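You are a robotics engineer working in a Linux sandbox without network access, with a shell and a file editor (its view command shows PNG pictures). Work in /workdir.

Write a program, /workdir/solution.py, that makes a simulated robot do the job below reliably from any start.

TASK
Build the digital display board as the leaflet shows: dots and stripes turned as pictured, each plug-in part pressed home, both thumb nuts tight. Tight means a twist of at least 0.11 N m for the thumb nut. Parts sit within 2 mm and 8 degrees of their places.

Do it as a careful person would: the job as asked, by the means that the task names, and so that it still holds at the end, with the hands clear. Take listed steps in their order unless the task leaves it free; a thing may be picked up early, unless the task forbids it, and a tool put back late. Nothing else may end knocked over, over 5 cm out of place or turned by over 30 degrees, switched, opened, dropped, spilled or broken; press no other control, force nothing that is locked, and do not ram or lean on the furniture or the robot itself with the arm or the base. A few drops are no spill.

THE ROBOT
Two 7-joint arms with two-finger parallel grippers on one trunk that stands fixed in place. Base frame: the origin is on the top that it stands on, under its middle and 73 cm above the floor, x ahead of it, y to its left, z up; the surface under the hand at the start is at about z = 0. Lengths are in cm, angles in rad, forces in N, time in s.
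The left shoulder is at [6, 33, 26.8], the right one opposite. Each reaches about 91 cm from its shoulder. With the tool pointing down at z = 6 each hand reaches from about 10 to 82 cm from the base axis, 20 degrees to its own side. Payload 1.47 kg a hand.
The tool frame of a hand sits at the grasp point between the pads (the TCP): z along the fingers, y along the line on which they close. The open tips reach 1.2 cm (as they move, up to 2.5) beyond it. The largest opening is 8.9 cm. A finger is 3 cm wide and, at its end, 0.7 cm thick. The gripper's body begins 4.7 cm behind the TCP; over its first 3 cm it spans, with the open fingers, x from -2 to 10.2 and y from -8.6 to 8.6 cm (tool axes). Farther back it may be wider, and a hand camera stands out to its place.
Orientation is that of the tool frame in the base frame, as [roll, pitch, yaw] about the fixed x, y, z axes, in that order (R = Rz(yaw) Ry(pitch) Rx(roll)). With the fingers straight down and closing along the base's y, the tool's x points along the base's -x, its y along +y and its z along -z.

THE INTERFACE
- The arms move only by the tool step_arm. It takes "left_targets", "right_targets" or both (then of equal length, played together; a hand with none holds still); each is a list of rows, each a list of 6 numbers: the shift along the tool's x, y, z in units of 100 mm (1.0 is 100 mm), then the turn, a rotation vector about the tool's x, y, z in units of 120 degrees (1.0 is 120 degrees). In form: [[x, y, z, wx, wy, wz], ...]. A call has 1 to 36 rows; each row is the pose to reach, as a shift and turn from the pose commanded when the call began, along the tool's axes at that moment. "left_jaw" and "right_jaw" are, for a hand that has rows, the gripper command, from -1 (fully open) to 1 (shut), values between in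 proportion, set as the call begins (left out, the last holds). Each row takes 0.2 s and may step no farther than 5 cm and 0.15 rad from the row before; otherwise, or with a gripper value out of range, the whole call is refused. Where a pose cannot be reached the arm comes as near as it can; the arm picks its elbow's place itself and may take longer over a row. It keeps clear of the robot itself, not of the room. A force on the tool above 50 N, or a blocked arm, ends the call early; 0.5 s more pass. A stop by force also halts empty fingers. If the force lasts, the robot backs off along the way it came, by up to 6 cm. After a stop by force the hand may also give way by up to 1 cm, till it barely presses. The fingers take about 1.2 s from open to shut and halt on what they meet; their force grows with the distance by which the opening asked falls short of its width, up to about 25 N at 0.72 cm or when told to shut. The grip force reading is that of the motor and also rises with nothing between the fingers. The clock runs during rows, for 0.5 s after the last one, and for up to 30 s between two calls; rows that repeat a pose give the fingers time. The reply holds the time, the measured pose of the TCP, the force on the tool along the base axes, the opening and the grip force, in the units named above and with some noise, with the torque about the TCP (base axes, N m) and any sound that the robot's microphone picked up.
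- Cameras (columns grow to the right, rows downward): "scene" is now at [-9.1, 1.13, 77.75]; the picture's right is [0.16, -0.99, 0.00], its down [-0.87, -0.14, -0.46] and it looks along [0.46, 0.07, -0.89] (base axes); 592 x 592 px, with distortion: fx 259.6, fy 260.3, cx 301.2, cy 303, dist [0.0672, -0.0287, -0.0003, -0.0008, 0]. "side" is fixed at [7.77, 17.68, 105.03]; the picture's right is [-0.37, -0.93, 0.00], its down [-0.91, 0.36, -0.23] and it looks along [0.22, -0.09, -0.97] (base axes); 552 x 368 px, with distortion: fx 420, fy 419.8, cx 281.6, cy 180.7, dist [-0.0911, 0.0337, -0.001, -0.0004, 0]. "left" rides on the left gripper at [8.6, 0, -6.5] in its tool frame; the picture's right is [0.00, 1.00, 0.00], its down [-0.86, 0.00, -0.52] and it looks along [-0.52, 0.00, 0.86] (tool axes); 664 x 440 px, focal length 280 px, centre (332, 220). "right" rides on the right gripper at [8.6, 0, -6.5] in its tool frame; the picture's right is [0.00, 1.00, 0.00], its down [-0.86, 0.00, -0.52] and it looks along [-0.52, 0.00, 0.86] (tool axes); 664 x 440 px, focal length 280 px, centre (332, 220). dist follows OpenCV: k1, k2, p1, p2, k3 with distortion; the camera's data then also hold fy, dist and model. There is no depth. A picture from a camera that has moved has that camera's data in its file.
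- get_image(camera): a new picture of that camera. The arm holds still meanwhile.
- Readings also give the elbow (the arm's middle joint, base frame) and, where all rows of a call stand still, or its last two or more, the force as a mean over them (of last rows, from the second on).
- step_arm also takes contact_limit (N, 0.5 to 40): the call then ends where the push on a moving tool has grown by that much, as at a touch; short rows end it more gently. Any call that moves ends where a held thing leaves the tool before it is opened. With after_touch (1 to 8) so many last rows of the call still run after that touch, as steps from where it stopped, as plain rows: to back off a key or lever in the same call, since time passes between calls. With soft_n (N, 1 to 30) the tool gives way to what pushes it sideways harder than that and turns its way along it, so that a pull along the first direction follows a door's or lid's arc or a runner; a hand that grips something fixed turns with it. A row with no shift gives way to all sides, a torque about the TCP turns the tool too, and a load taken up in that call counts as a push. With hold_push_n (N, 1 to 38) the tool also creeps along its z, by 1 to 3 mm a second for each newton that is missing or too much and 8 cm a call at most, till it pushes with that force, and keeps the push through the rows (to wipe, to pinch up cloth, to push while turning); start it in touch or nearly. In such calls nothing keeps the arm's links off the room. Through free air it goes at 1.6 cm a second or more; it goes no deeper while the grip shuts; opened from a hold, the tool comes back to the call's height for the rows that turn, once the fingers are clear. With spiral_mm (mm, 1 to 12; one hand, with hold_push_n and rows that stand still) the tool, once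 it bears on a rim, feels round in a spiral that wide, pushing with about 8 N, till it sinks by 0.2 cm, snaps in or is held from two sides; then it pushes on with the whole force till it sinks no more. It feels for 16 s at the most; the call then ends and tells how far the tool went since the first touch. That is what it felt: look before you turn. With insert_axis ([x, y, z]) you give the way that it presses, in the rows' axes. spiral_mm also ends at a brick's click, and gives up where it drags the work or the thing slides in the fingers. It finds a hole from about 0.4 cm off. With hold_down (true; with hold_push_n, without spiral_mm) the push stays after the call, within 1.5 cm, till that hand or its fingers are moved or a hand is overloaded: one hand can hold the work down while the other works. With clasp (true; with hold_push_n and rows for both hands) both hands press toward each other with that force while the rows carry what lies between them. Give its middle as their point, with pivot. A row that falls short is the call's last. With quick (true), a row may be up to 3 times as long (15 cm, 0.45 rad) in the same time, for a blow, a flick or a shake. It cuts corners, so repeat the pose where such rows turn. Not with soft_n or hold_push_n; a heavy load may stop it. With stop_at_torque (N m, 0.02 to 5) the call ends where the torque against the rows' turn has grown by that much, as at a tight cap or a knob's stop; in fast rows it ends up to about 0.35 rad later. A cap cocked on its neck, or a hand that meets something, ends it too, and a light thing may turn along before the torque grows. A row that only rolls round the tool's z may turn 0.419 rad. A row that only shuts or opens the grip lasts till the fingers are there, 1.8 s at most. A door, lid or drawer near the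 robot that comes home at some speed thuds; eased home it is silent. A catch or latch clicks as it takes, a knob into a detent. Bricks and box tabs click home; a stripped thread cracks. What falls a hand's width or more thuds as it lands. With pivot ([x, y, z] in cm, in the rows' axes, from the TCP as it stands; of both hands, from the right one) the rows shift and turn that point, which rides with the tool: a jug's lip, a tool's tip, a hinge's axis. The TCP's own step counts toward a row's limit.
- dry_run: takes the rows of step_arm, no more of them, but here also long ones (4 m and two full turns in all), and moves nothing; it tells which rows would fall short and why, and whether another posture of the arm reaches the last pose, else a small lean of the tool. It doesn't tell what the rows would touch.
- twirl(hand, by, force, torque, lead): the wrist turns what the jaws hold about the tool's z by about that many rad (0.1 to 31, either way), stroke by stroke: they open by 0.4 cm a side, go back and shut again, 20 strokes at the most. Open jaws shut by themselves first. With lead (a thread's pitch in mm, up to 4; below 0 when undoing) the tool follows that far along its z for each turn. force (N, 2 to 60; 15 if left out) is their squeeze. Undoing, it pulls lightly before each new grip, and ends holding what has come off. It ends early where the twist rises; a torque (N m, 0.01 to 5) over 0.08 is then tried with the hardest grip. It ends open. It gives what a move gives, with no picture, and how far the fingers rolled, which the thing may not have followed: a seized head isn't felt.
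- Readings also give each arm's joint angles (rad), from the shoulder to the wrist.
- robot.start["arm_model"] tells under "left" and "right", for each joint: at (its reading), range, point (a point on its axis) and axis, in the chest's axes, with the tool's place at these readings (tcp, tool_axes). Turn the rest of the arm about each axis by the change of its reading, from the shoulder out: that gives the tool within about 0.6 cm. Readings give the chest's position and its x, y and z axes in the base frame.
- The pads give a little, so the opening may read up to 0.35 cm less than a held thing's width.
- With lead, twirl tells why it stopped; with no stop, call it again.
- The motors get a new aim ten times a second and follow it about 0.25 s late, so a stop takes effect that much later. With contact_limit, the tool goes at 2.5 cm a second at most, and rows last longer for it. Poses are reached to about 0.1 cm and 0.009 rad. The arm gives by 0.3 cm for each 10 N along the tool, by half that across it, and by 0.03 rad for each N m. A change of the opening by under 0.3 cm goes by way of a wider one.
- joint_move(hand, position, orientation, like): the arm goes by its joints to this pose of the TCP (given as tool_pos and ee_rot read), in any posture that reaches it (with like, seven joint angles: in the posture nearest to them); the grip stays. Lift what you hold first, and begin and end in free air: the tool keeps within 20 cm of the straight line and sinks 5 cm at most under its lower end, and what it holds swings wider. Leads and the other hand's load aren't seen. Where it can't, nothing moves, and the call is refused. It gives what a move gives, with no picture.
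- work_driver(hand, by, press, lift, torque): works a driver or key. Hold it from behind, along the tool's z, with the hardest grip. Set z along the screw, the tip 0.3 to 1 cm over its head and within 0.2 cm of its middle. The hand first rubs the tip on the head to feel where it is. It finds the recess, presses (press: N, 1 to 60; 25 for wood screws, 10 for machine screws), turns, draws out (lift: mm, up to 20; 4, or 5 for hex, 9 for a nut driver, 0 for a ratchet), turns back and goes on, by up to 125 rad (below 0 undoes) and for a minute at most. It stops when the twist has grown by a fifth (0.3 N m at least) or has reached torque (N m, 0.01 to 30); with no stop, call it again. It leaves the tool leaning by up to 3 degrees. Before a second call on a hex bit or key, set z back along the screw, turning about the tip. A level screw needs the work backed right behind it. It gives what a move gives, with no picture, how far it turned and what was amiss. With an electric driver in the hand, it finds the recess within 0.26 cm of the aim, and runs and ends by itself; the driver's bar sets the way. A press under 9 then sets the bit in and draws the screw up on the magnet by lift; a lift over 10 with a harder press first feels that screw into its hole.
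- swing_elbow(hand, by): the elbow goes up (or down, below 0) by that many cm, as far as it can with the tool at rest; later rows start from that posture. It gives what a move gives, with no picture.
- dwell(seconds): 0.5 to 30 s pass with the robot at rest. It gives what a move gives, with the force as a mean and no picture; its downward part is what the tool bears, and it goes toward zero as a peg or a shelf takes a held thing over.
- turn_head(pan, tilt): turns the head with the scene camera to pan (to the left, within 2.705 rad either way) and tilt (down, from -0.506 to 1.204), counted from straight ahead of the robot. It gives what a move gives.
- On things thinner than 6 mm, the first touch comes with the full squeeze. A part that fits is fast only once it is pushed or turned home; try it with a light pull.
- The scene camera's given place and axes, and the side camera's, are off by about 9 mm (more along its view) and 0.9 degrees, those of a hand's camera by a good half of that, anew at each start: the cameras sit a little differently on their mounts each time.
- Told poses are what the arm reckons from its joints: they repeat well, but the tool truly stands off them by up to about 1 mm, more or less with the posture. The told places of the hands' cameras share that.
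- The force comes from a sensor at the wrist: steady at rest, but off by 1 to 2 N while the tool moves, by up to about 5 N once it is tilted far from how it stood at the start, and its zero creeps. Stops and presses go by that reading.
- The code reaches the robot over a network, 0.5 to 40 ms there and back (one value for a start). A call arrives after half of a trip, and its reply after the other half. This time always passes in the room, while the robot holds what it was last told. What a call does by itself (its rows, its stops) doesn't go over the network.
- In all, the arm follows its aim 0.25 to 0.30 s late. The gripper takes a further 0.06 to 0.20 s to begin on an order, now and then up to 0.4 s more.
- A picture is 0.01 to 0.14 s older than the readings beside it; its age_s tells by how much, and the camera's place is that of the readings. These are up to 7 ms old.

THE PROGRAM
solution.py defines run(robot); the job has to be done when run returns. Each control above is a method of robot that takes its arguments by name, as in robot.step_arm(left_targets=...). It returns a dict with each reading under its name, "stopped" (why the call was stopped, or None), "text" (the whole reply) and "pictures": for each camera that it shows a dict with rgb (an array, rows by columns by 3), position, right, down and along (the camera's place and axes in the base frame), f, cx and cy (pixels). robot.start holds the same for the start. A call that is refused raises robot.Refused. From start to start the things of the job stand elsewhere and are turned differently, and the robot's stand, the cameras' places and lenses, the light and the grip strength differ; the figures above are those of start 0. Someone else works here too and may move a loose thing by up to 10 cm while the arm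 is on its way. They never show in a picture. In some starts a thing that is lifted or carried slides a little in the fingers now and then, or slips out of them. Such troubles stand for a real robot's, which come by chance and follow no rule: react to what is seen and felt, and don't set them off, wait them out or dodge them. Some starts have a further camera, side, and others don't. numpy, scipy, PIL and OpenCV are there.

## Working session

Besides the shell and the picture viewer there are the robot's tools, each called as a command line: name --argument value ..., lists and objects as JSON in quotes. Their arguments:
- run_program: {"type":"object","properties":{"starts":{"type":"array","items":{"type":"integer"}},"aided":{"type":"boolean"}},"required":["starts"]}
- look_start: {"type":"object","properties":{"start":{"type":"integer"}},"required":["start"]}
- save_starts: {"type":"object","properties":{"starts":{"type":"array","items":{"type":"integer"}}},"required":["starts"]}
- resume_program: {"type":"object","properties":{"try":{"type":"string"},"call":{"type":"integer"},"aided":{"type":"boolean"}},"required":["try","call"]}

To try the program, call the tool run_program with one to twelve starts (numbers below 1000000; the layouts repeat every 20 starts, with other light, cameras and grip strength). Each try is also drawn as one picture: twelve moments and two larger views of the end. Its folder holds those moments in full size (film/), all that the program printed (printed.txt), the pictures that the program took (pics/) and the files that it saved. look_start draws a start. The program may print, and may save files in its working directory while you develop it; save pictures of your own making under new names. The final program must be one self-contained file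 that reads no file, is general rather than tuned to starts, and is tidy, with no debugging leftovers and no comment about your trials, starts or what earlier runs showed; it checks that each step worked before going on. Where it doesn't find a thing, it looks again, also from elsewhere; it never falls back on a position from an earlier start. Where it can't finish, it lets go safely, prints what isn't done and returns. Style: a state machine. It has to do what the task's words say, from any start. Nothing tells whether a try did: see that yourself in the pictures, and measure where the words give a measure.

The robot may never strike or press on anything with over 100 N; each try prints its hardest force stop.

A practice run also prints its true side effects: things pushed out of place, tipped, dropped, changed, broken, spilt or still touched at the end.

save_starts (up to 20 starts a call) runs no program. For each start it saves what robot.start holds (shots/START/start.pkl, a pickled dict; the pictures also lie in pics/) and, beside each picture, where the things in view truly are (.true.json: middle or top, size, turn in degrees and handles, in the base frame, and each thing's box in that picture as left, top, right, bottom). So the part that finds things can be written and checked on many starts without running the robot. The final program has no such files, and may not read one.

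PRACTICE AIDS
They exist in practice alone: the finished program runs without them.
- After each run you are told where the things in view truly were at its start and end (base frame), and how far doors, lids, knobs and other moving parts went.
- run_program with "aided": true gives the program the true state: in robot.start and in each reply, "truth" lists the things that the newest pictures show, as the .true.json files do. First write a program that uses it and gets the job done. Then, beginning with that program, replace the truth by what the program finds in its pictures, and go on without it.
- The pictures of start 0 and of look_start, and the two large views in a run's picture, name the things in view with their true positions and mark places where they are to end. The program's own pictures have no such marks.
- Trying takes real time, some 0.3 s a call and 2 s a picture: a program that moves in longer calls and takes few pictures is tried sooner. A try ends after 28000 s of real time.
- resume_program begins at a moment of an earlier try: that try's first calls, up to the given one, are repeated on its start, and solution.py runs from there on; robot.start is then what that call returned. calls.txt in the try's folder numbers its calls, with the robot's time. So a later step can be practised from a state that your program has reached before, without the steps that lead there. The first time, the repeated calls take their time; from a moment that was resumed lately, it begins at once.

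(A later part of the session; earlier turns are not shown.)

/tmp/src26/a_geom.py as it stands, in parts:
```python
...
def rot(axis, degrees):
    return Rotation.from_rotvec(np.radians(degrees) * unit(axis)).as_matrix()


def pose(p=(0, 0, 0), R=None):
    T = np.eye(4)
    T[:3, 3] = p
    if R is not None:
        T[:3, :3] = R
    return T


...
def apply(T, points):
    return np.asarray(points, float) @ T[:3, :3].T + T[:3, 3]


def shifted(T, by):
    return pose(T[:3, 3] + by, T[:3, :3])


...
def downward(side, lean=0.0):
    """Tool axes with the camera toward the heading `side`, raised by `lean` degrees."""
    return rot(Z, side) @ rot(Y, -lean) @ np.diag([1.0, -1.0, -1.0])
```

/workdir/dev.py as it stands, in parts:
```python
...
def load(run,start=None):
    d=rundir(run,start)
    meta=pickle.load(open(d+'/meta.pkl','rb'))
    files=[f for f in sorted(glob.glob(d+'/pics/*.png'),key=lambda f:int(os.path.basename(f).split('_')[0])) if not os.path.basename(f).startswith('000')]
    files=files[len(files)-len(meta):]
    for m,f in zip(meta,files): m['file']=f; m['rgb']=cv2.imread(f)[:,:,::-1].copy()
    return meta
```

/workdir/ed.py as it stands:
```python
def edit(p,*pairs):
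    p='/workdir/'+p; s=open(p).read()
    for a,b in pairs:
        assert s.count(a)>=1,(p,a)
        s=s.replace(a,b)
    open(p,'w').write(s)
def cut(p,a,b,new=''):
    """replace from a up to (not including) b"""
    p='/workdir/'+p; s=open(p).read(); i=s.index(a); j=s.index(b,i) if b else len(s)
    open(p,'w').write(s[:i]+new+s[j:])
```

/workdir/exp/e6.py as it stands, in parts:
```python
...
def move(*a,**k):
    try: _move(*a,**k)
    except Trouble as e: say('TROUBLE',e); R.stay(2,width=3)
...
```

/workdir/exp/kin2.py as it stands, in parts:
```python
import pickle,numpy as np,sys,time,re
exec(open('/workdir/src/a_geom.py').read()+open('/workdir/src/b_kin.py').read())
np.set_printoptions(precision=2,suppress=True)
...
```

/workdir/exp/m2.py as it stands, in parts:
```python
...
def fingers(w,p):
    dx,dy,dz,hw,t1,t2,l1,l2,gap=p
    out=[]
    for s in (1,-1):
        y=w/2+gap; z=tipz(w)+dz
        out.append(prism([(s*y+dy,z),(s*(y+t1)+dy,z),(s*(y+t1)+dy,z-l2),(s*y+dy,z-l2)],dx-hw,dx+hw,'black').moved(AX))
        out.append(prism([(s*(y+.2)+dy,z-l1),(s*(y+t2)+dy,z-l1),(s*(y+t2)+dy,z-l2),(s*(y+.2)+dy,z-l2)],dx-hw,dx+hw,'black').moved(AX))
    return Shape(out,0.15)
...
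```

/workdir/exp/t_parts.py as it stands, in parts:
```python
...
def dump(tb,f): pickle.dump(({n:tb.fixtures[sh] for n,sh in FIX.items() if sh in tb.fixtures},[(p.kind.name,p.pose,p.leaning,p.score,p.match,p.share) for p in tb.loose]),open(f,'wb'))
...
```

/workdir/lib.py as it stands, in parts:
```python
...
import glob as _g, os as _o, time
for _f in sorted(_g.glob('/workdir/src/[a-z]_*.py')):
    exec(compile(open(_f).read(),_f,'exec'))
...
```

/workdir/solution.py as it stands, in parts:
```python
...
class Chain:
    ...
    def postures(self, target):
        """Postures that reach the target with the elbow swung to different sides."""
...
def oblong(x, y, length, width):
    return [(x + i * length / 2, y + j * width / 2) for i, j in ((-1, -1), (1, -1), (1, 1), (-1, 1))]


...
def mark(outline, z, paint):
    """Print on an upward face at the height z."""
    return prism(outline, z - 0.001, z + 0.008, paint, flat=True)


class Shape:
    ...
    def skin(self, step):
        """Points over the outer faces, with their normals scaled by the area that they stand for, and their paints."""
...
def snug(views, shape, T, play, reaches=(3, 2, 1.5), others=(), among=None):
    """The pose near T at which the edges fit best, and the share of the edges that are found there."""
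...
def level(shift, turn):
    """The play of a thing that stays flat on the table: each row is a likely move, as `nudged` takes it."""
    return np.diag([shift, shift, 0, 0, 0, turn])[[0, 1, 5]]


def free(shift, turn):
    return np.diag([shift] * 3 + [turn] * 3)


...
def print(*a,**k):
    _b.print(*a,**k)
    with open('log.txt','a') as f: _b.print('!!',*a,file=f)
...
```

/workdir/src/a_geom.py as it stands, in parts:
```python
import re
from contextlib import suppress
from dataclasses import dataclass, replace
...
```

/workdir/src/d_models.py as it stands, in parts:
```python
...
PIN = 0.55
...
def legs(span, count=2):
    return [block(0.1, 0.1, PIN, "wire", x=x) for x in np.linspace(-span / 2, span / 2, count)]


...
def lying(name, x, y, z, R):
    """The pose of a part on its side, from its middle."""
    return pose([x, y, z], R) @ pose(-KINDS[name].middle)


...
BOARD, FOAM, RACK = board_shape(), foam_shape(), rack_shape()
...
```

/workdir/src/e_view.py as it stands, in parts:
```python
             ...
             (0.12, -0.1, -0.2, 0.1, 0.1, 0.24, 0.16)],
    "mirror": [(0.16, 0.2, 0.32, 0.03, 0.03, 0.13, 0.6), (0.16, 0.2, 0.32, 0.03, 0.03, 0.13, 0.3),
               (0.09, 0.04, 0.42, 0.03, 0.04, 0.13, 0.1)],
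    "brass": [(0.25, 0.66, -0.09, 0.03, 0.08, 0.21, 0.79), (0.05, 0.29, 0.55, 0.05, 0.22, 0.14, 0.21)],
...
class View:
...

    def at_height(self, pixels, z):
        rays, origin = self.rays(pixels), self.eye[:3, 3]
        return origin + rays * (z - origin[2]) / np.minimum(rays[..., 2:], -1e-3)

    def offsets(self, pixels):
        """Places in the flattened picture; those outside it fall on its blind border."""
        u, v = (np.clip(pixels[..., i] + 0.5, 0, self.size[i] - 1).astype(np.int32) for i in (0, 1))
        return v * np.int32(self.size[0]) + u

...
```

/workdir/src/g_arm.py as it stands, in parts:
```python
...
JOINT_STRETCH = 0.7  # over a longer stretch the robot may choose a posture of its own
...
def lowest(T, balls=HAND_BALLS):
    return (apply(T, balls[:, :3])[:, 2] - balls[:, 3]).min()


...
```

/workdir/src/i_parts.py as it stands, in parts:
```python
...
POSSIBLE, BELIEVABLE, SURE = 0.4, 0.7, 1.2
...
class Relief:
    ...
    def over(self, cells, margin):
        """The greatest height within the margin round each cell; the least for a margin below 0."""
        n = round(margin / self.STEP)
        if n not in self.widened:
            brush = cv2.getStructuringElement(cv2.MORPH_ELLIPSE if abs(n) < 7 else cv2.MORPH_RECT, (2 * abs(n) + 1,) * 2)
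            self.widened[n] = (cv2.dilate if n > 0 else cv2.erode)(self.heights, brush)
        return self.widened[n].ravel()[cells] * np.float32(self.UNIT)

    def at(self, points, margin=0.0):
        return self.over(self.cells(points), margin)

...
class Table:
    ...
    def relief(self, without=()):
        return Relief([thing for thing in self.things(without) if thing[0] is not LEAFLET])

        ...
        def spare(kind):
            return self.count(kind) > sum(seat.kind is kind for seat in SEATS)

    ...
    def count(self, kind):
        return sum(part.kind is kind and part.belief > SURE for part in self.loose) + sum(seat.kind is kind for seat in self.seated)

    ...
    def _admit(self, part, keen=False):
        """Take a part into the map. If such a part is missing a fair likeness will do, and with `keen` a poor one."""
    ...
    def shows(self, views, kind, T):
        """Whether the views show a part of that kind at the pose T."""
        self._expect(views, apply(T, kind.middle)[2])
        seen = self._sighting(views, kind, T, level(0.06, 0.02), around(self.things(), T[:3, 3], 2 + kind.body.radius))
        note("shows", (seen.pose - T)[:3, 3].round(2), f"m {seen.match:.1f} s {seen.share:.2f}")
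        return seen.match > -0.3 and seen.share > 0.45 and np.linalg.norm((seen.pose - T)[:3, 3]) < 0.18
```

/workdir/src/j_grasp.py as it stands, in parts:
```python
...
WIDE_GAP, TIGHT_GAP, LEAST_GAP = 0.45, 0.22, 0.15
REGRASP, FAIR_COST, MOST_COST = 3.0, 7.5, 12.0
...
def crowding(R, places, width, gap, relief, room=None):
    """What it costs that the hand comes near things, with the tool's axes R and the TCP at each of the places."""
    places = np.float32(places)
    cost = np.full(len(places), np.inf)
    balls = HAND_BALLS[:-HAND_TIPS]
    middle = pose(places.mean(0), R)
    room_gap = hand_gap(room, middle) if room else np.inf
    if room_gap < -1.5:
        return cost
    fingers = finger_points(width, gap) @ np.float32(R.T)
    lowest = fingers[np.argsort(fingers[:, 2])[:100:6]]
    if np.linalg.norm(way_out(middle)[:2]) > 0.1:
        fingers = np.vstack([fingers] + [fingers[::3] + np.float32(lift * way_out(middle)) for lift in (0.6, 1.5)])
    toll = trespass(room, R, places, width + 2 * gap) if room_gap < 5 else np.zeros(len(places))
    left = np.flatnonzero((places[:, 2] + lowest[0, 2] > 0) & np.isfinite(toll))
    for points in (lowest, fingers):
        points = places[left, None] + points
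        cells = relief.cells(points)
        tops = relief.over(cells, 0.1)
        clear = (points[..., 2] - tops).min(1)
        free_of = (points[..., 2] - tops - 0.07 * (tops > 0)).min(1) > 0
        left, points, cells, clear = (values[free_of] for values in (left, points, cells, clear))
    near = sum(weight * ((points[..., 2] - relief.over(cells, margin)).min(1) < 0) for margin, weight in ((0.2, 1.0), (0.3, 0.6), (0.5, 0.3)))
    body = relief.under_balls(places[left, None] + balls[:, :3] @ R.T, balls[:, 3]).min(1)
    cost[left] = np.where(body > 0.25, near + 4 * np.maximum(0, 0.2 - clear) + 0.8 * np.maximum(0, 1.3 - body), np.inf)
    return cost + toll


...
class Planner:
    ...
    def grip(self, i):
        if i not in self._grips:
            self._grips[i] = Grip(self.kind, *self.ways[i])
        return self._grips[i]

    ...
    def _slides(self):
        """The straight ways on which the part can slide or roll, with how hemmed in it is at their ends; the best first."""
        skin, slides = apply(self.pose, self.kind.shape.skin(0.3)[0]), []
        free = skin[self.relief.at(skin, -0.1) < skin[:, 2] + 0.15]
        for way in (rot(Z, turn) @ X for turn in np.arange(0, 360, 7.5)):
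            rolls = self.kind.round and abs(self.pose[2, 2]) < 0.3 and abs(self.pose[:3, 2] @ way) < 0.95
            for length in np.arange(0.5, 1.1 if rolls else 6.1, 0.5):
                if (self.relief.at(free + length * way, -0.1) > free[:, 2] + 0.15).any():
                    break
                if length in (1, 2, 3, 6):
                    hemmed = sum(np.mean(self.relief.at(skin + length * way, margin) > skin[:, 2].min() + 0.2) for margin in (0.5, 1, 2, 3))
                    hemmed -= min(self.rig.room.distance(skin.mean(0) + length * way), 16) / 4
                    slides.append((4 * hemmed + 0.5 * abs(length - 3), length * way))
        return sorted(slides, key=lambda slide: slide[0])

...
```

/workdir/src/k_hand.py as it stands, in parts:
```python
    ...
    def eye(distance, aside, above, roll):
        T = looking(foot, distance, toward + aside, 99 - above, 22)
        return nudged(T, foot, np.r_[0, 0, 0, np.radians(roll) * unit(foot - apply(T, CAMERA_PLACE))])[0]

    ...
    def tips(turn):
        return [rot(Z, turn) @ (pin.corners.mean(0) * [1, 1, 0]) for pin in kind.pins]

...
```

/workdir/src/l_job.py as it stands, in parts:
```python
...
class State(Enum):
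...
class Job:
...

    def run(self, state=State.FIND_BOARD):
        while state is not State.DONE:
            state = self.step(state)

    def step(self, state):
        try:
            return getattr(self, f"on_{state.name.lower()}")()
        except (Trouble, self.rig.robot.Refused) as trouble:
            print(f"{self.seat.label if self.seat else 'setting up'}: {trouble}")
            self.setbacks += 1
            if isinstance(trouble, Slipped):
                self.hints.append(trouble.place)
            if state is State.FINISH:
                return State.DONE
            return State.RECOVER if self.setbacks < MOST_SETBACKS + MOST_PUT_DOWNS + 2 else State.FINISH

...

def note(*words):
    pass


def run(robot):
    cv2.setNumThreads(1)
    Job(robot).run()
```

```bash
cd /workdir; cat src/k_hand.py; grep -h -A12 "right spacer: no spacer" runs/049_start605/log.txt | cut -c1-200 | head -5; grep -n -B14 -A6 "short chip: the fingers shut" runs/049_start608/log.txt | cut -c1-220
```

```text
# ----------------------------------------------------------------------------
# What a hand does with a part
# ----------------------------------------------------------------------------

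HOVER, GIVE = 2.2, 0.035  # how far above a part the hand checks its aim; how far the arm gives for each newton
FIRST_PUSH, PRYING_FORCE, HEAVIEST_PART = 9.0, 15.0, 0.85


def viewpoints(arm, point, side, height, lean, slant, width):
    """Two tool poses whose camera sees a point from about that height, `slant` degrees off the vertical."""
    T = looking(point, (height - point[2]) / np.cos(np.radians(slant)), side, lean, CAMERA_TILT - lean - slant)
    T = shifted(T, max(0, -arm.headroom(T, width)) * Z)
    return [shifted(T, way * 4.5 * T[:3, 1]) for way in (1, -1)]


def look_at(arm, point, side=None, close=True, facing=()):
    """Two views of what lies round a point; if that can be done, slanted ones of faces with the headings `facing`, or else from `side`."""
    styles = [(12.5, 0, 14), (14, 12, 0), (17, 25, -20)] if close else [(21, 22, 3), (21, 30, -25)]
    width = FULL_OPENING if close else 0
    trials = [(style, range(0, 360, 30)) for style in styles]
    if side is not None:
        trials.insert(0, (styles[0], [side]))
    if facing:
        trials.insert(0, ((12, -8, 38), [face + off for face in facing for off in range(-40, 41, 20)]))
    for style, sides in trials:
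        pairs = [viewpoints(arm, point, side, *style, width) for side in sides]
        try:
            way = arm.travel_to_any([sorted(pair, key=lambda T: np.linalg.norm(T[:3, 3] - arm.aim[:3, 3])) for pair in pairs], width)
        except NoWay:
            continue
        first = arm.look()
        arm.travel(way[1])
        return [first, arm.look()]
    raise NoWay(f"the {arm.name} camera can't get a view of {point.round(0)}")


def sink(arm, start, depth, force):
    """Go straight down from a pose, slowly where things may meet, till the depth or the force is reached."""
    steps, step = [0.0], 0.08 if force > 6 else 0.06
    while steps[-1] < depth:
        steps.append(min(depth, steps[-1] + (0.25 if 0.9 < steps[-1] < depth - 1 else step)))
    arm.follow([shifted(start, -down * Z) for down in steps[1:]], contact_limit=force, rest=1)


def feel_for_hole(arm, force):
    """With the part on a rim, let the hand feel round in a spiral and push on where it sinks."""
    if not arm.stay(2, hold_push_n=force, spiral_mm=4, insert_axis=(-arm.aim[2, :3]).tolist()):
        arm.glide(shifted(arm.aim, 1.2 * Z), rest=2)
        arm.aim = arm.pose


def lift_off(arm, height, unloaded):
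    """Lift the held part a little. If something heavier hangs on to it, go back down and tell False."""
    low = arm.aim
    arm.glide(shifted(low, height * Z), step=0.3, rest=4)
    note("load", round(unloaded - arm.force[2], 2))
    if unloaded - arm.force[2] < HEAVIEST_PART:
        return True
    sink(arm, arm.aim, height, 4)
    return False


def pry(arm, foot, height, unloaded):
    """Rock a stuck part about its foot, so that a fingertip levers its pins out. Tells whether it then lifts off."""
    low = arm.aim
    for axis in low[:3, :2].T:
        for T in nudged(low, foot, [np.r_[0, 0, 0, np.radians(degrees) * axis] for degrees in (25, -25)]):
            if np.isfinite(awkwardness(T[:3, :3]) + arm.strain(arm.joints, through([low, T]))[0]):
                arm.follow(through([low, T], 0.3, 0.06), rest=2, contact_limit=PRYING_FORCE)
                arm.follow(through([arm.aim, low], 0.3, 0.06), rest=2)
        if lift_off(arm, height, unloaded):
            return True
    return False


def let_go(arm, gap=TIGHT_GAP, rise=2.5):
    """Ease off, open the fingers a little and draw them back."""
    if np.linalg.norm(arm.pose[:3, 3] - arm.aim[:3, 3]) > 0.1:
        arm.follow([arm.pose])
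    arm.held = None
    arm.stay(2, width=arm.opening + 2 * gap)
    arm.glide(shifted(arm.aim, 1.2 * way_out(arm.aim)), shifted(arm.aim, rise * way_out(arm.aim)), step=0.7, rest=1)


def empty_hand(arm, spots):
    """Set down whatever is between the fingers or has lodged above them, at one of the spots if the arm gets there. Tells where."""
    arm.held, arm.held_width = arm.held if arm.opening > 0.12 else None, arm.opening
    with suppress(NoWay):
        slants = [downward(side) @ rot(X, 12) for side in range(0, 360, 90)]  # so that nothing flat is left standing on its edge
        arm.travel_to_any([[pose(spot + height * Z, R) for height in (11, 3.5)] for spot in spots for R in slants])
    sink(arm, arm.aim, arm.headroom(arm.pose) + TALLEST + (1 if arm.held else -0.3), 2)
    let_go(arm, max(1.2, 2 - arm.opening / 2))
    return arm.pose[:3, 3]


def show_foot(arm, hold, with_sides):
    """Hold a part out with its foot toward the other hand. Gives two views of it from end on, then those of its sides."""
    toward, viewer = np.copysign(90, arm.chain.shoulder[1]), arm.other
    arm.travel_to_any([[pose([x, 0, 19], rot(X, -toward) @ rot(Z, spin)) @ hold] for x in (30, 36) for spin in range(0, 360, 45)])
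    foot = (arm.pose @ inv(hold))[:3, 3]

    def eye(distance, aside, above, roll):
        T = looking(foot, distance, toward + aside, 99 - above, 22)
        return nudged(T, foot, np.r_[0, 0, 0, np.radians(roll) * unit(foot - apply(T, CAMERA_PLACE))])[0]

    for near in (7, 9, 11):
        ways = [[eye(distance, aside, 13, roll) for distance, aside in ((near + 5, 0), (near, -5), (near, 5))] for roll in (0, 45, -45)]
        with suppress(NoWay):
            way = viewer.travel_to_any(ways, FULL_OPENING)
            break
    else:
        raise NoWay("the other hand can't get a view of the pins")
    views = []
    for T in way[1:]:
        viewer.travel(T)
        views.append(viewer.look())
    for aside, above in ((30, 18), (0, 40), (-30, 18)) * with_sides:
        with suppress(NoWay):
            viewer.travel_to_any([[eye(near + 1.5, aside, above, roll)] for roll in (0, 45, -45)])
            views.append(viewer.look())
    viewer.travel(way[0])
    return views


def pin_tips(view, kind, T):
    """From end on the pins are bright spots on a plain foot: by how many degrees and how far they are off the pose T, and how plain they are."""
    step, turns = 0.02, np.arange(-90, 90, 3)
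    grid = step * np.stack(np.meshgrid(*[np.arange(-70, 71)] * 2, [0]), -1)[:, :, 0]

    def plane(z):
        pixels = view.project(apply(T, grid + z * Z)).astype(np.float32)
        return cv2.GaussianBlur(cv2.remap(np.log(view.rgb.astype(np.float32) + 15), pixels, None, cv2.INTER_CUBIC), (0, 0), 1.5)

    def brush(radius):
        return cv2.getStructuringElement(cv2.MORPH_ELLIPSE, (2 * round(radius / step) + 1,) * 2)

    def tips(turn):
        return [rot(Z, turn) @ (pin.corners.mean(0) * [1, 1, 0]) for pin in kind.pins]

    spots = cv2.morphologyEx(plane(0).mean(2), cv2.MORPH_TOPHAT, np.ones((11, 11), np.uint8))
    spots = np.maximum(cv2.GaussianBlur(spots, (0, 0), 1.2) - cv2.GaussianBlur(spots, (0, 0), 4), 0)
    foot, inside = cv2.morphologyEx(plane(PIN), cv2.MORPH_OPEN, brush(0.12)), brush(kind.half[0] - 0.12)
    mean, square = (cv2.filter2D(foot ** power, -1, inside / inside.sum()) for power in (1, 2))
    mottle = cv2.erode(np.sqrt(np.maximum(square - mean ** 2, 0).sum(2)), brush(0.06))
    fits = np.array([np.prod([cv2.warpAffine(spots, np.c_[np.eye(2), -tip[:2] / step], spots.shape) for tip in tips(turn)], 0) for turn in turns])
    fits = fits ** (1 / len(kind.pins)) * np.exp(-mottle / 0.2 - np.sum(grid ** 2, 2))
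    k, i, j = np.unravel_index(fits.argmax(), fits.shape)
    weights = [spots ** 3 * np.exp(-np.sum((grid - grid[i, j] - tip) ** 2, 2) / 0.01) + 1e-12 for tip in tips(turns[k])]
    first, *_, last = (np.tensordot(weight, grid, 2) / weight.sum() for weight in weights)
    return heading(last - first), grid[i, j], fits[k, i, j]


def stripe_shows(views, kind, T, arm):
    """How much speaks for a capacitor's stripe being on the side where the pose T has it."""
    line = np.array([[-kind.half[0], y, z] for y in (-0.06, 0.06) for z in np.linspace(PIN + 0.15, PIN + 0.8 * kind.size[2], 8)])
    line, base = apply(T, line), apply(T, [[0, y, PIN] for y in (-0.3, -0.2, 0.2, 0.3)])
    fingers, total = Shape(finger_solids(arm.opening)), 0.0
    for view in views:
        pale = np.log(view.smooth.min(2).ravel() + 15.0)
        paler = pale[view.offsets(view.project(line))] - np.median(pale[view.offsets(view.project(base))])
        facing = np.maximum(0, unit(view.eye[:3, 3] - line) @ -T[:3, 0] - 0.2)
        hidden = fingers.hides(apply(inv(arm.pose), line), apply(inv(arm.pose), view.eye[:3, 3]), 0.08)
        total += np.sum(facing * ~hidden * np.clip(paler - 0.5, -0.5, 0.5))
    return total


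def turn_in_hand(views, kind, T, arm):
    """By how many degrees a round part that the arm holds is turned from the pose T; None if its pins don't show."""
    turns, shifts, plain = zip(*[pin_tips(view, kind, T) for view in views[:2]])
    note("pins", np.round(turns, 1), np.round(shifts, 2).tolist(), np.round(plain, 2))
    apart = wrap(turns[1] - turns[0], 180)
    if max(plain) < 0.09 or (abs(apart) > 10 and max(plain) < 1.5 * min(plain)):
        return None
    turn = turns[np.argmax(plain)] if abs(apart) > 10 else turns[0] + apart / 2
    if kind.striped:
        here, opposite = (stripe_shows(views, kind, T @ pose(shifts[np.argmax(plain)], rot(Z, turn + side)), arm) for side in (0, 180))
        note("stripe", round(here, 1), round(opposite, 1))
        turn += 180 * (opposite > here + 0.5)
    return turn
!! right spacer: no spacer is in sight
[138] call 684 RECOVER right spacer 
   #685 1178 dw r0 sec=1.5 p=[36.26,9.9,7.19] F=[0.3,-0.4,0.6] w=1.45   
   #686 1180 st r2 jaw=0.57 p=[36.26,9.9,7.18] F=[0.3,-0.5,0.3] w=1.85   
   #687 1181 st r4  p=[36.34,9.85,8.67] F=[0.9,-0.2,0.6] w=1.85   
309-   #231 391 st l2  p=[45.5,11.49,10.98] F=[0.1,0.0,-0.1] w=8.84   
310-   #232 393 jo l0 dq=0.01 p=[46.58,13.6,14.81] F=[0.6,0.0,-0.1] w=8.84   
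311-   #233 394 jo l0 dq=0.07 p=[47.63,15.27,19.09] F=[0.6,0.0,0.0] w=8.84   
312-   #234 396 jo l0 dq=0.01 p=[48.69,16.66,24.06] F=[0.6,0.0,0.1] w=8.84   
313-   #235 397 jo l0 dq=0.08 p=[46.84,18.23,18.2] F=[0.5,-0.1,0.1] w=8.84   
314-   #236 399 jo l0 dq=0.12 p=[45.3,19.44,13.82] F=[0.7,0.2,0.2] w=8.84   
315-   #237 401 jo l0 dq=0.01 p=[44.45,20.67,10.57] F=[0.8,-0.1,-0.2] w=8.84   
316-   #238 403 st l3 jaw=0.57 p=[44.46,20.63,7.49] F=[0.7,0.0,0.0] w=1.87   
317-   #239 405 st l7 lim=6 p=[44.46,20.68,4.73] F=[0.5,-0.1,0.2] w=1.87   
318-   #240 406 st l3  p=[44.45,20.67,4.74] F=[0.7,0.0,0.0] w=1.87   
319-   #241 pic 53 left e=[0.01 0.01 0.02] [ 0  0 -1]
320-  . track [-0.05  0.11  0.  ] m 5.3 s 0.72
321-   #242 409 st l10 lim=4 p=[44.36,20.8,2.47] F=[0.7,-0.2,0.3] w=1.87   
322-   #243 410 st l2 jaw=1.0 p=[44.36,20.8,2.47] F=[0.6,-0.3,0.3] w=0.0   
323:!! short chip: the fingers shut to 0.0 cm instead of 1.0
324-[50] call 243 RECOVER short chip 
325-   #244 412 dw l0 sec=1.5 p=[44.36,20.79,2.47] F=[0.7,-0.2,0.4] w=0.0   
326-   #245 413 st l2 jaw=0.9 p=[44.36,20.79,2.47] F=[0.6,-0.2,0.3] w=0.4   
327-   #246 415 st l4  p=[44.42,20.76,4.0] F=[0.7,0.0,0.0] w=0.4   
328-   #247 416 st l2  p=[44.37,20.72,10.66] F=[0.7,-0.3,0.3] w=0.4   
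329-[51] call 247 CHOOSE short chip 
```

```bash
cd /workdir; sed -n 329,345p runs/049_start608/log.txt | cut -c1-200; python3 -c "import black" ; python3 -c "import pyflakes"; python3 -c "import yapf"; python3 -c "import autopep8"; for n in 120 130 140 150; do echo $n $(cat src/*.py | awk -v n=$n 'length>n' | wc -l); done; cat ed.py; grep -n "step\b\|def run\|\.run(" exp/log.py | head; awk 'length>140 {print FILENAME":"FNR": "$0}' src/*.py
```

```text
[51] call 247 CHOOSE short chip 
[52] call 247 INSPECT short chip 
   #248 418 st l9 jaw=-1.0 p=[40.01,24.17,7.4] F=[0.5,0.0,-0.1] w=8.89   
   #249 pic 54 left e=[ 0.08 -0.06  0.07] [-2 -6  4]
   #250 420 st l4  p=[48.83,24.25,7.2] F=[0.5,0.0,-0.1] w=8.89   
   #251 pic 55 left e=[-0.1   0.02 -0.13] [-2  7  2]
  . review short chip -> short chip [44.95 21.33  0.22] up -1.00 yaw 17 m -6.5 s 0.00 l 0 moved [0.52 2.64 0.  ]
[53] call 251 CHOOSE short chip 
[54] call 251 SEARCH short chip 
   #252 422 st l4 jaw=1.0 p=[48.95,23.13,11.88] F=[0.5,0.1,0.1] w=0.0   
   #253 pic 56 left e=[ 0.02 -0.03  0.04] [ 5 -5  0]
   #254 423 st l4  p=[39.88,23.15,11.83] F=[0.5,-0.1,0.3] w=0.0   
   #255 pic 57 left e=[-0.05 -0.01 -0.01] [-3  5  0]
[55] call 255 CHOOSE short chip 
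[56] call 255 INSPECT short chip 
   #256 426 st l4 jaw=-1.0 p=[39.08,21.47,7.3] F=[0.4,0.1,0.1] w=8.32   
   #257 pic 58 left e=[0.07 0.03 0.  ] [ 5 -1  2]
120 157
130 78
140 29
150 8
def edit(p,*pairs):
    p='/workdir/'+p; s=open(p).read()
    for a,b in pairs:
        assert s.count(a)>=1,(p,a)
        s=s.replace(a,b)
    open(p,'w').write(s)
def cut(p,a,b,new=''):
    """replace from a up to (not including) b"""
    p='/workdir/'+p; s=open(p).read(); i=s.index(a); j=s.index(b,i) if b else len(s)
    open(p,'w').write(s[:i]+new+s[j:])
82:def run(robot):
94:        try: state=job.step(state)
src/d_models.py:96:     marks = [dot(0, 0, 0.8 * diameter, PIN + height, "lid"), mark(oblong(-0.45 * diameter, 0, 0.1 * diameter, 0.42 * diameter), PIN + height, "stripe")]
src/d_models.py:97:     return Kind(name, (diameter, diameter, height), [disc(diameter, height, sleeve, z=PIN, n=20), *marks], legs(apart), round=True, striped=True)
src/d_models.py:172: HOMES = {"pane": pose([0, 4.2, 2]), "fuse": lying("fuse", 0.45, -4.8, 2, rot(Y, 90) @ rot(Z, 90)), "cell": lying("cell", 5.4, -4.8, 2, rot(X, 90))}
src/e_view.py:44:              (0.25, 0.3, -0.05, 0.04, 0.06, 0.19, 0.1), (0.06, 0.02, 0.42, 0.04, 0.04, 0.22, 0.2), (0.08, 0.05, 0.9, 0.04, 0.05, 0.22, 0.05)],
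src/e_view.py:51: GROUNDS = np.float32([[0.25, 0.3, 0, 0.035, 0.04], [0.39, -0.04, 0.06, 0.04, 0.04], [-0.45, 0.33, -0.45, 0.16, 0.08], [-0.16, -0.26, -0.38, 0.07, 0.06]])
src/g_arm.py:333:         ahead = np.r_[self.chain.postures(pose(self.chain.shoulder + [30, -0.15 * self.chain.shoulder[1], -3], downward(0)))[0, :6], middle[6]]
src/g_arm.py:337:             wrists = [(wrist[4] * near + roll * (1 - near), np.copysign(0.8, wrist[5])) for wrist, near in ((self.joints, 1), (self.joints, 0), (goal, 0), (goal, 1))]
src/g_arm.py:342:             stops = np.vstack([np.linspace(a, b, 2 + int(np.abs(b - a).max() / JOINT_STRETCH))[1:] for a, b in zip([self.joints, *way], way)])
src/i_parts.py:104:         return np.stack([centres[..., k, 2] - np.maximum(self.over(cells[..., k], np.ceil(1.2 * r) / 2) + r, self.over(cells[..., k], np.ceil(r)) + 0.7 * r)
src/i_parts.py:176:         inner, rim = (shade[view.offsets(view.project(apply(part.pose, np.c_[points, np.full(len(points), end)])))] for points in (core, circle(0, 0, 0.42, 12)))
src/i_parts.py:190:     T = climb(lambda poses: likeness(views, kind.body, poses, step)[0], T, apply(T, kind.middle), play, 7 if leaning else 4, 64 if leaning else 40)
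src/i_parts.py:238:     return centre * [1, 1, 0] + np.stack(np.meshgrid(np.arange(-length, length, 0.25), np.arange(-width, width, 0.25), [0.0], indexing="ij"), -1)[:, :, 0]
src/i_parts.py:260:         for shape, model, headings in ((LEAFLET, LEAFLET, range(-40, 41, 4)), (FOAM, FOAM, range(0, 360, 5)), (RACK, FULL_RACK, range(0, 360, 5))):
src/i_parts.py:311:         return sorted((part for part in self.loose if not part.inspected and (part.belief < SURE or spare(part.kind))), key=lambda part: part.belief)
src/i_parts.py:400:             if part and (part.belief > SURE or all(np.linalg.norm(part.middle - blank) > 1.2 for blank in self.blanks)) and self._admit(part, keen):
src/i_parts.py:425:         note("review", part.kind.name, "->", best.kind.name, best.middle.round(2), f"up {best.pose[2, 2]:.2f} yaw {heading(best.pose[:3, 0]):.0f} m {best.match:.1f} s {best.share:.2f} l {best.leaning:d}",
src/i_parts.py:447:             return snug([view, *earlier], part.kind.body, seen.pose, np.vstack([level(0.05, 0.02), 0.03 * np.eye(6)[2]]), (2, 1.5), others)[0]
src/i_parts.py:454:         return max((self._sighting(views, kind, T @ pose(R=rot(Z, turn)), play, others) for turn in [*range(-36, 37, 9), 180]), key=lambda part: part.score)
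src/j_grasp.py:35:     """What it costs, at each of the places, that the hand nears the room, or its fingers the capsule that the robot guards round a column."""
src/j_grasp.py:64:     near = sum(weight * ((points[..., 2] - relief.over(cells, margin)).min(1) < 0) for margin, weight in ((0.2, 1.0), (0.3, 0.6), (0.5, 0.3)))
src/j_grasp.py:172:             row[among] = costs[k] + (gap < gaps[0]) + crowding(poses[k][:3, :3] @ grip.axes, apply(poses[k], grip.places[among]), grip.width,
src/j_grasp.py:225:         return [shifted(T, lift * Z) @ same for lift in lifts for same in self.kind.same], np.repeat(2.0 * (np.array(lifts) > 0), len(self.kind.same))
src/j_grasp.py:248:                 move = self.best_move(poses, goals, extras, limit=min(costs[i] - REGRASP - wobble - 0.1, 3 * MOST_COST), reliefs=(BARE, BARE))
src/j_grasp.py:365:             places = top.mean(0) - tips.mean(0) + offsets * (0.35 * np.ptp(tips @ axes, axis=0) + 0.25 * np.ptp(top @ axes, axis=0)) @ axes.T
src/j_grasp.py:392:             costs = [extra + self.strain(shifted(T @ move.hold, 0.15 * Z), move.width, [move.arm], TIGHT_GAP) for T, extra in zip(goals, extras)]
src/k_hand.py:127:     """From end on the pins are bright spots on a plain foot: by how many degrees and how far they are off the pose T, and how plain they are."""
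src/k_hand.py:146:     fits = np.array([np.prod([cv2.warpAffine(spots, np.c_[np.eye(2), -tip[:2] / step], spots.shape) for tip in tips(turn)], 0) for turn in turns])
src/l_job.py:153:         note("calibrated", round(share, 2), board[:2, 3].round(2), round(heading(board[:3, 0]), 2), np.median(arm.camera.casts, axis=0).round(2))
src/l_job.py:471:         arm.follow(through([arm.aim, nudged(arm.aim, move.start[:3, 3], np.r_[0, 0, 0, turn * Z])[0]], 0.1, 0.03), rest=3, stop_at_torque=0.2)Traceback (most recent call last):
  File "<string>", line 1, in <module>
    import black
ModuleNotFoundError: No module named 'black'
Traceback (most recent call last):
  File "<string>", line 1, in <module>
    import pyflakes
ModuleNotFoundError: No module named 'pyflakes'
Traceback (most recent call last):
  File "<string>", line 1, in <module>
    import yapf
ModuleNotFoundError: No module named 'yapf'
Traceback (most recent call last):
  File "<string>", line 1, in <module>
    import autopep8
ModuleNotFoundError: No module named 'autopep8'
```

```bash
cd /workdir; cp -r src src_bak_1230; cat src/[a-z]_*.py > /tmp/before.py; cat > /tmp/e.py <<'E'
from ed import *
edit('src/d_models.py',
 ('PIN + height, "lid"), mark(oblong(-0.45','PIN + height, "lid"),\n             mark(oblong(-0.45'),
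 ('z=PIN, n=20), *marks], legs(apart), round=True','z=PIN, n=20), *marks], legs(apart),\n                round=True'),
 ('HOMES = {"pane": pose([0, 4.2, 2]), "fuse": lying("fuse", 0.45, -4.8, 2, rot(Y, 90) @ rot(Z, 90)), "cell"','HOMES = {"pane": pose([0, 4.2, 2]),\n         "fuse": lying("fuse", 0.45, -4.8, 2, rot(Y, 90) @ rot(Z, 90)),\n         "cell"'))
edit('src/e_view.py',
 ('(0.06, 0.02, 0.42, 0.04, 0.04, 0.22, 0.2), (0.08, 0.05, 0.9','(0.06, 0.02, 0.42, 0.04, 0.04, 0.22, 0.2),\n             (0.08, 0.05, 0.9'),
 ('[0.39, -0.04, 0.06, 0.04, 0.04], [-0.45','[0.39, -0.04, 0.06, 0.04, 0.04],\n                      [-0.45'))
edit('src/g_arm.py',
 ('np.copysign(0.8, wrist[5])) for wrist, near','np.copysign(0.8, wrist[5]))\n                      for wrist, near'),
 ('/ JOINT_STRETCH))[1:] for a, b','/ JOINT_STRETCH))[1:]\n                               for a, b'))
edit('src/i_parts.py',
 ('np.ceil(1.2 * r) / 2) + r, self.over(','np.ceil(1.2 * r) / 2) + r,\n                                                         self.over('),
 ('np.full(len(points), end)])))] for points in','np.full(len(points), end)])))]\n                      for points in'),
 ('apply(T, kind.middle), play, 7 if leaning','apply(T, kind.middle), play,\n              7 if leaning'),
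 ('np.arange(-width, width, 0.25), [0.0], indexing','np.arange(-width, width, 0.25), [0.0],\n                                                     indexing'),
 ('(FOAM, FOAM, range(0, 360, 5)), (RACK','(FOAM, FOAM, range(0, 360, 5)),\n                                       (RACK'),
 ('or spare(part.kind))), key=','or spare(part.kind))),\n                      key='),
 ('return snug([view, *earlier], part.kind.body, seen.pose, np.vstack([level(0.05, 0.02), 0.03 * np.eye(6)[2]]), (2','return snug([view, *earlier], part.kind.body, seen.pose, np.vstack([level(0.05, 0.02), 0.03 * np.eye(6)[2]]),\n                        (2'),
 ('for turn in [*range(-36, 37, 9), 180]), key=','for turn in [*range(-36, 37, 9), 180]),\n                   key='))
edit('src/j_grasp.py',
 ('.min(1) < 0) for margin, weight in','.min(1) < 0)\n               for margin, weight in'),
 ('''crowding(poses[k][:3, :3] @ grip.axes, apply(poses[k], grip.places[among]), grip.width,
                                                               gap,''','''crowding(poses[k][:3, :3] @ grip.axes, apply(poses[k], grip.places[among]),
                                                               grip.width, gap,'''),
 ('        return [shifted(T, lift * Z) @ same for lift in lifts for same in self.kind.same], np.repeat(2.0 * (np.array(lifts) > 0), len(self.kind.same))','        return ([shifted(T, lift * Z) @ same for lift in lifts for same in self.kind.same],\n                np.repeat(2.0 * (np.array(lifts) > 0), len(self.kind.same)))'),
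 ('0.1, 3 * MOST_COST), reliefs=','0.1, 3 * MOST_COST),\n                                      reliefs='),
 ('[move.arm], TIGHT_GAP) for T, extra in zip','[move.arm], TIGHT_GAP)\n                     for T, extra in zip'))
edit('src/k_hand.py',
 ('for tip in tips(turn)], 0) for turn in turns])','for tip in tips(turn)], 0)\n                     for turn in turns])'))
edit('src/l_job.py',
 ('turn * Z])[0]], 0.1, 0.03), rest=3','turn * Z])[0]], 0.1, 0.03),\n                   rest=3'))
E
./py /tmp/e.py; cat src/[a-z]_*.py > /tmp/after.py; python3 -c "
import ast
print(ast.dump(ast.parse(open('/tmp/before.py').read()))==ast.dump(ast.parse(open('/tmp/after.py').read())))"
cat > /tmp/e.py <<'E'
from ed import *
edit('src/a_geom.py',('import re\nfrom contextlib','''"""Builds the digital display board as its leaflet shows.

The hand cameras are calibrated over the board, and the table is mapped by fitting models of the parts to their pictures. Then each
part in turn is inspected, turned over or freed where it has to be, pushed into its seat and checked. The nuts are turned down till
the wrist feels the torque. The state machine that runs all this is the class Job at the end of the file.
"""

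import re
from contextlib'''))
edit('src/e_view.py',('''[(0.16, 0.2, 0.32, 0.03, 0.03, 0.13, 0.6), (0.16, 0.2, 0.32, 0.03, 0.03, 0.13, 0.3),
               (0.09,''','[(0.16, 0.2, 0.32, 0.03, 0.03, 0.13, 0.9), (0.09,'))
edit('src/g_arm.py',
 ('''        ahead = np.r_[self.chain.postures(pose(self.chain.shoulder + [30, -0.15 * self.chain.shoulder[1], -3], downward(0)))[0, :6], middle[6]]
''','''        in_the_open = pose(self.chain.shoulder + [30, -0.15 * self.chain.shoulder[1], -3], downward(0))
        ahead = np.r_[self.chain.postures(in_the_open)[0, :6], middle[6]]
'''))
edit('src/i_parts.py',
 ('''            if part and (part.belief > SURE or all(np.linalg.norm(part.middle - blank) > 1.2 for blank in self.blanks)) and self._admit(part, keen):
''','''            if not part or (part.belief <= SURE and any(np.linalg.norm(part.middle - blank) <= 1.2 for blank in self.blanks)):
                continue
            if self._admit(part, keen):
'''))
edit('src/j_grasp.py',
 ('"""What it costs, at each of the places, that the hand nears the room, or its fingers the capsule that the robot guards round a column."""','"""What it costs, at each of the places, that the hand nears the room, or its fingers the zone that the robot guards round a column."""'),
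 ('    lowest = fingers[np.argsort','    tips = fingers[np.argsort'),('places[:, 2] + lowest[0, 2] > 0','places[:, 2] + tips[0, 2] > 0'),('for points in (lowest, fingers)','for points in (tips, fingers)'),
 ('        free = skin[self.relief.at(skin, -0.1)','        exposed = skin[self.relief.at(skin, -0.1)'),('self.relief.at(free + length * way, -0.1) > free[:, 2]','self.relief.at(exposed + length * way, -0.1) > exposed[:, 2]'),
 ('''            places = top.mean(0) - tips.mean(0) + offsets * (0.35 * np.ptp(tips @ axes, axis=0) + 0.25 * np.ptp(top @ axes, axis=0)) @ axes.T
''','''            leeway = 0.35 * np.ptp(tips @ axes, axis=0) + 0.25 * np.ptp(top @ axes, axis=0)
            places = top.mean(0) - tips.mean(0) + offsets * leeway @ axes.T
'''))
edit('src/k_hand.py',('"""From end on the pins are bright spots on a plain foot: by how many degrees and how far they are off the pose T, and how plain they are."""','''"""By how many degrees and how far a part's pins are off the pose T, and how plainly they show.

    From end on they are bright spots on a plain foot.
    """'''))
edit('src/l_job.py',('''    def run(self, state=State.FIND_BOARD):
        while''','''    def run(self):
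        state = State.FIND_BOARD
        while'''),
 ('''    def step(self, state):
        try:''','''    def step(self, state):
        """Do one state's step. If it fails, is refused or finds nothing to work with, that counts as a setback."""
        try:'''),
 ('except (Trouble, self.rig.robot.Refused) as trouble:\n            print','except (Trouble, self.rig.robot.Refused, ValueError) as trouble:\n            print'))
E
./py /tmp/e.py
cat > mkfinal.py <<'E'
"""src without the dev notes -> solution.py"""
import ast,glob
s=''.join(open(f).read() for f in sorted(glob.glob('/workdir/src/[a-z]_*.py')))
s=s.replace('def note(*words):\n    pass\n\n\n','')
L=s.split('\n'); drop=set()
for n in ast.walk(ast.parse(s)):
    if isinstance(n,ast.Expr) and isinstance(n.value,ast.Call) and getattr(n.value.func,'id','')=='note': drop|=set(range(n.lineno-1,n.end_lineno))
s='\n'.join(l for i,l in enumerate(L) if i not in drop)
s=s.replace('\n\n# ------------------------------------------------------------------------','\n\n\n# ------------------------------------------------------------------------').replace('\n\n\n\n','\n\n\n')
ast.parse(s); assert 'note(' not in s
open('/workdir/solution.py','w').write(s); print(len(drop),'lines dropped;',s.count('\n'),'lines')
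E
python3 mkfinal.py; awk 'length>140' solution.py | wc -l; grep -n "#" solution.py | grep -v -- "-----" | cut -c1-170
python3 - <<'E'
import ast,builtins,re
s=open('/workdir/solution.py').read(); t=ast.parse(s)
# unused top-level names, methods, attributes; undefined names; unused locals
names=[n.id for n in ast.walk(t) if isinstance(n,ast.Name) and isinstance(n.ctx,ast.Load)]; attrs=[n.attr for n in ast.walk(t) if isinstance(n,ast.Attribute) and isinstance(n.ctx,ast.Load)]
for n in t.body:
    ds=[n.name] if isinstance(n,(ast.FunctionDef,ast.ClassDef)) else [x.id for g in n.targets for x in ast.walk(g) if isinstance(x,ast.Name)] if isinstance(n,ast.Assign) else [a.asname or a.name for a in n.names] if isinstance(n,(ast.Import,ast.ImportFrom)) else []
    for d in ds:
        if d not in names and d!='run': print('unused',d)
    if isinstance(n,ast.ClassDef):
        for m in n.body:
            if isinstance(m,ast.FunctionDef) and m.name not in attrs and not m.name.startswith(('on_','__')): print('unused method',n.name,m.name)
for n in ast.walk(t):
    if isinstance(n,ast.Attribute) and isinstance(n.ctx,ast.Store) and n.attr not in attrs: print('unused attr',n.attr,n.lineno)
    if isinstance(n,ast.FunctionDef):
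        ld={x.id for x in ast.walk(n) if isinstance(x,ast.Name) and isinstance(x.ctx,ast.Load)}
        st={x.id for x in ast.walk(n) if isinstance(x,ast.Name) and isinstance(x.ctx,ast.Store)}|{a.arg for a in n.args.args}
        u=st-ld-{'_','self'}
        if u: print('unused local',n.name,u)
import symtable
top=symtable.symtable(s,'s','exec'); G={x.get_name() for x in top.get_symbols() if x.is_assigned() or x.is_imported()}|set(dir(builtins))
def walk(tb):
    for x in tb.get_symbols():
        if x.is_global() and x.is_referenced() and x.get_name() not in G: print('UNDEFINED',tb.get_name(),x.get_name())
    for c in tb.get_children(): walk(c)
walk(top)
E
```

```text
True
15 lines dropped; 3095 lines
0
22:# Geometry. Lengths are in cm, poses are 4 x 4 matrices in the base frame.
84:# Arm kinematics
181:# Shapes: convex solids with painted faces
321:# The kit, the fixtures and the hand
342:    dotted: bool = False  # its last solid is a dot that tells which way round it is
450:    ring("nut", 1.8, 0.72, "knurl", "brass", 0.44, flips=False),  # its faces look alike, but only one takes the thread
461:    entry: float = PIN  # how far above its place the part first meets the board
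462:    push: float = 14.0  # the force that sends it home, N
465:    drop: float = 0.0  # how far above its place it may be let go
491:# Where the rack keeps parts, in its own frame.
545:# The camera mast and the columns of the arms.
555:    columns = [disc(14.8, 15.5, "paper", x=x, y=y, z=4.5, n=16) for x, y, _ in POSTS[1:]]  # the robot keeps this far from itself
559:# Spheres round the hand in the tool frame (x, y, z, radius); the last HAND_TIPS are the fingers.
591:# Pictures
594:# How each paint looks: mean and spread of log red/green, log green/blue and log brightness against the table nearby.
635:# Shade darkens a paint, tints it like the table and blurs its hue. Odds of each depth of it on level, slanted and upright faces:
638:# The large surfaces by which the light is judged (table, foam, board, fixture): mean look and spread of the hue.
642:# Colours are binned, more finely near that of the table; the last bin stands for pixels that tell nothing.
839:# Fitting shapes to pictures
1025:# Moving the arms
1030:JOINT_STRETCH = 0.7  # over a longer stretch the robot may choose a posture of its own
1031:LEAST_AGILITY, LEAST_SLACK = 0.115, 0.06  # nearer to a singular posture or a joint's limit, the elbow may swing by itself
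1146:    # -- plain moves
1180:    # -- moves that keep clear of the room
1403:# Finding the fixtures
1477:# Finding the parts
1725:        self.blanks = []  # where a closer look found nothing
1904:        if best.kind.name == "buzzer" and min(best.pose[2, 2], part.pose[2, 2]) > 0.97:  # its pins are hidden
1944:# Choosing how to hold a part
2345:# What a hand does with a part
2348:HOVER, GIVE = 2.2, 0.035  # how far above a part the hand checks its aim; how far the arm gives for each newton
2431:        slants = [downward(side) @ rot(X, 12) for side in range(0, 360, 90)]  # so that nothing flat is left standing on its edge
2527:# The job, as a state machine
2593:    # -- helpers
2642:    # -- getting to know the table
2707:    # -- finding the next part
2799:    # -- moving it
3057:    # -- when something goes wrong, and at the end
unused method View at_height
```

```bash
cd /workdir; sed -n 80,110p exp/log.py; grep -n "at_height" src/*.py; cat > /tmp/e.py <<'E'
from ed import *
cut('src/e_view.py','    def at_height','    def offsets')
E
./py /tmp/e.py; python3 mkfinal.py; cat > /tmp/t.py <<'E'
import pickle,time,sys
sys.path.insert(0,'/workdir')
t=time.time(); import solution as S; print('import',round(time.time()-t,1))
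class Stop(BaseException): pass
class R:
    class Refused(Exception): pass
    start=pickle.load(open('/workdir/shots/5041/start.pkl','rb'))
    def __getattr__(s,n):
        def f(**k): print('first call',n,list(k)); raise Stop
        return f
try: S.run(R())
except Stop: pass
E
python3 /tmp/t.py; tail -30 solution.py
```

```text
Arm.look=_noted_look
RESUME=None
def run(robot):
    cv2.setNumThreads(1); _os.makedirs('st',exist_ok=True)
    rb=Logged(robot); job=rb.job=Job(rb); state=State.FIND_BOARD; k=0; cpu={}
    stop=None
    if RESUME:
        def off(x): r=_pickle.load(open(x[0],'rb'))['reading']; return sum(np.abs(np.array(r[k+'_tool_pos'])-robot.start[k+'_tool_pos']).sum() for k in ('left','right'))+abs(r['t']-robot.start['t'])/100
        f,stop=min(RESUME,key=off); state,_=_restore(job,f)
    while state is not State.DONE:
        rb.state=k; rb.tag=f"{state.name} {job.seat.label if job.seat else ''}"; m=job.move
        if job.table and len(job.board_views)==2: _save(job,state,f'st/{k}.pkl')
        rb.say(f'[{k}] call {rb.n} {rb.tag}',f'{m.arm.name} cost {m.cost:.1f} w {m.width:.1f} gap {m.gap} {_leans(m.start@m.hold)} > {_leans(m.goal@m.hold)} seats={m.seats} at {m.start[:3,3].round(1)}' if state is State.PICK else '')
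        t=_time.process_time(); name=state.name
        try: state=job.step(state)
        except Exception:
            print('CRASH in',rb.tag,_tb.format_exc()[-700:]); break
        cpu[name]=cpu.get(name,0)+_time.process_time()-t; k+=1
        if stop and state is State.CHOOSE and any(x.label==stop for x in job.table.seated): break
    rb.say('cpu',{k:round(v) for k,v in cpu.items()})
    _b.print('t',rb.last['t'],'pics',len(rb.meta),'cpu',round(sum(cpu.values())),'MB',__import__('resource').getrusage(0).ru_maxrss//1024)
src/e_view.py:155:    def at_height(self, pixels, z):
15 lines dropped; 3091 lines
import 1.1
first call step_arm ['right_targets']
            self.put_downs += 1 if arm.holds(arm.held_width) else MOST_PUT_DOWNS + 1
            planner = Planner(self.rig, self.table, self.part)
            onward = self.put_downs <= MOST_PUT_DOWNS and planner.carry_on(self.move, None)
            if onward:
                self.move = onward
                return State.SET_DOWN
            self.hints.append(empty_hand(arm, planner.free_spots()))
        if arm:
            arm.aim = arm.pose
            if arm.headroom(arm.pose) < -0.2:
                let_go(arm, rise=1.5)
            arm.rise()
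        if self.setbacks >= MOST_SETBACKS:
            return State.FINISH
        return State.FIND_BOARD if not self.table else State.CALIBRATE if len(self.board_views) < 2 else State.CHOOSE

    def on_finish(self):
        left = [seat.label for seat in SEATS if not self.table or seat not in self.table.seated]
        print("Not done: " + ", ".join(left) if left else "The board is built.")
        arm = self.rig.busy
        if arm and arm.held:
            let_go(arm)
        if arm:
            self.park(arm)
        return State.DONE


def run(robot):
    cv2.setNumThreads(1)
    Job(robot).run()
```

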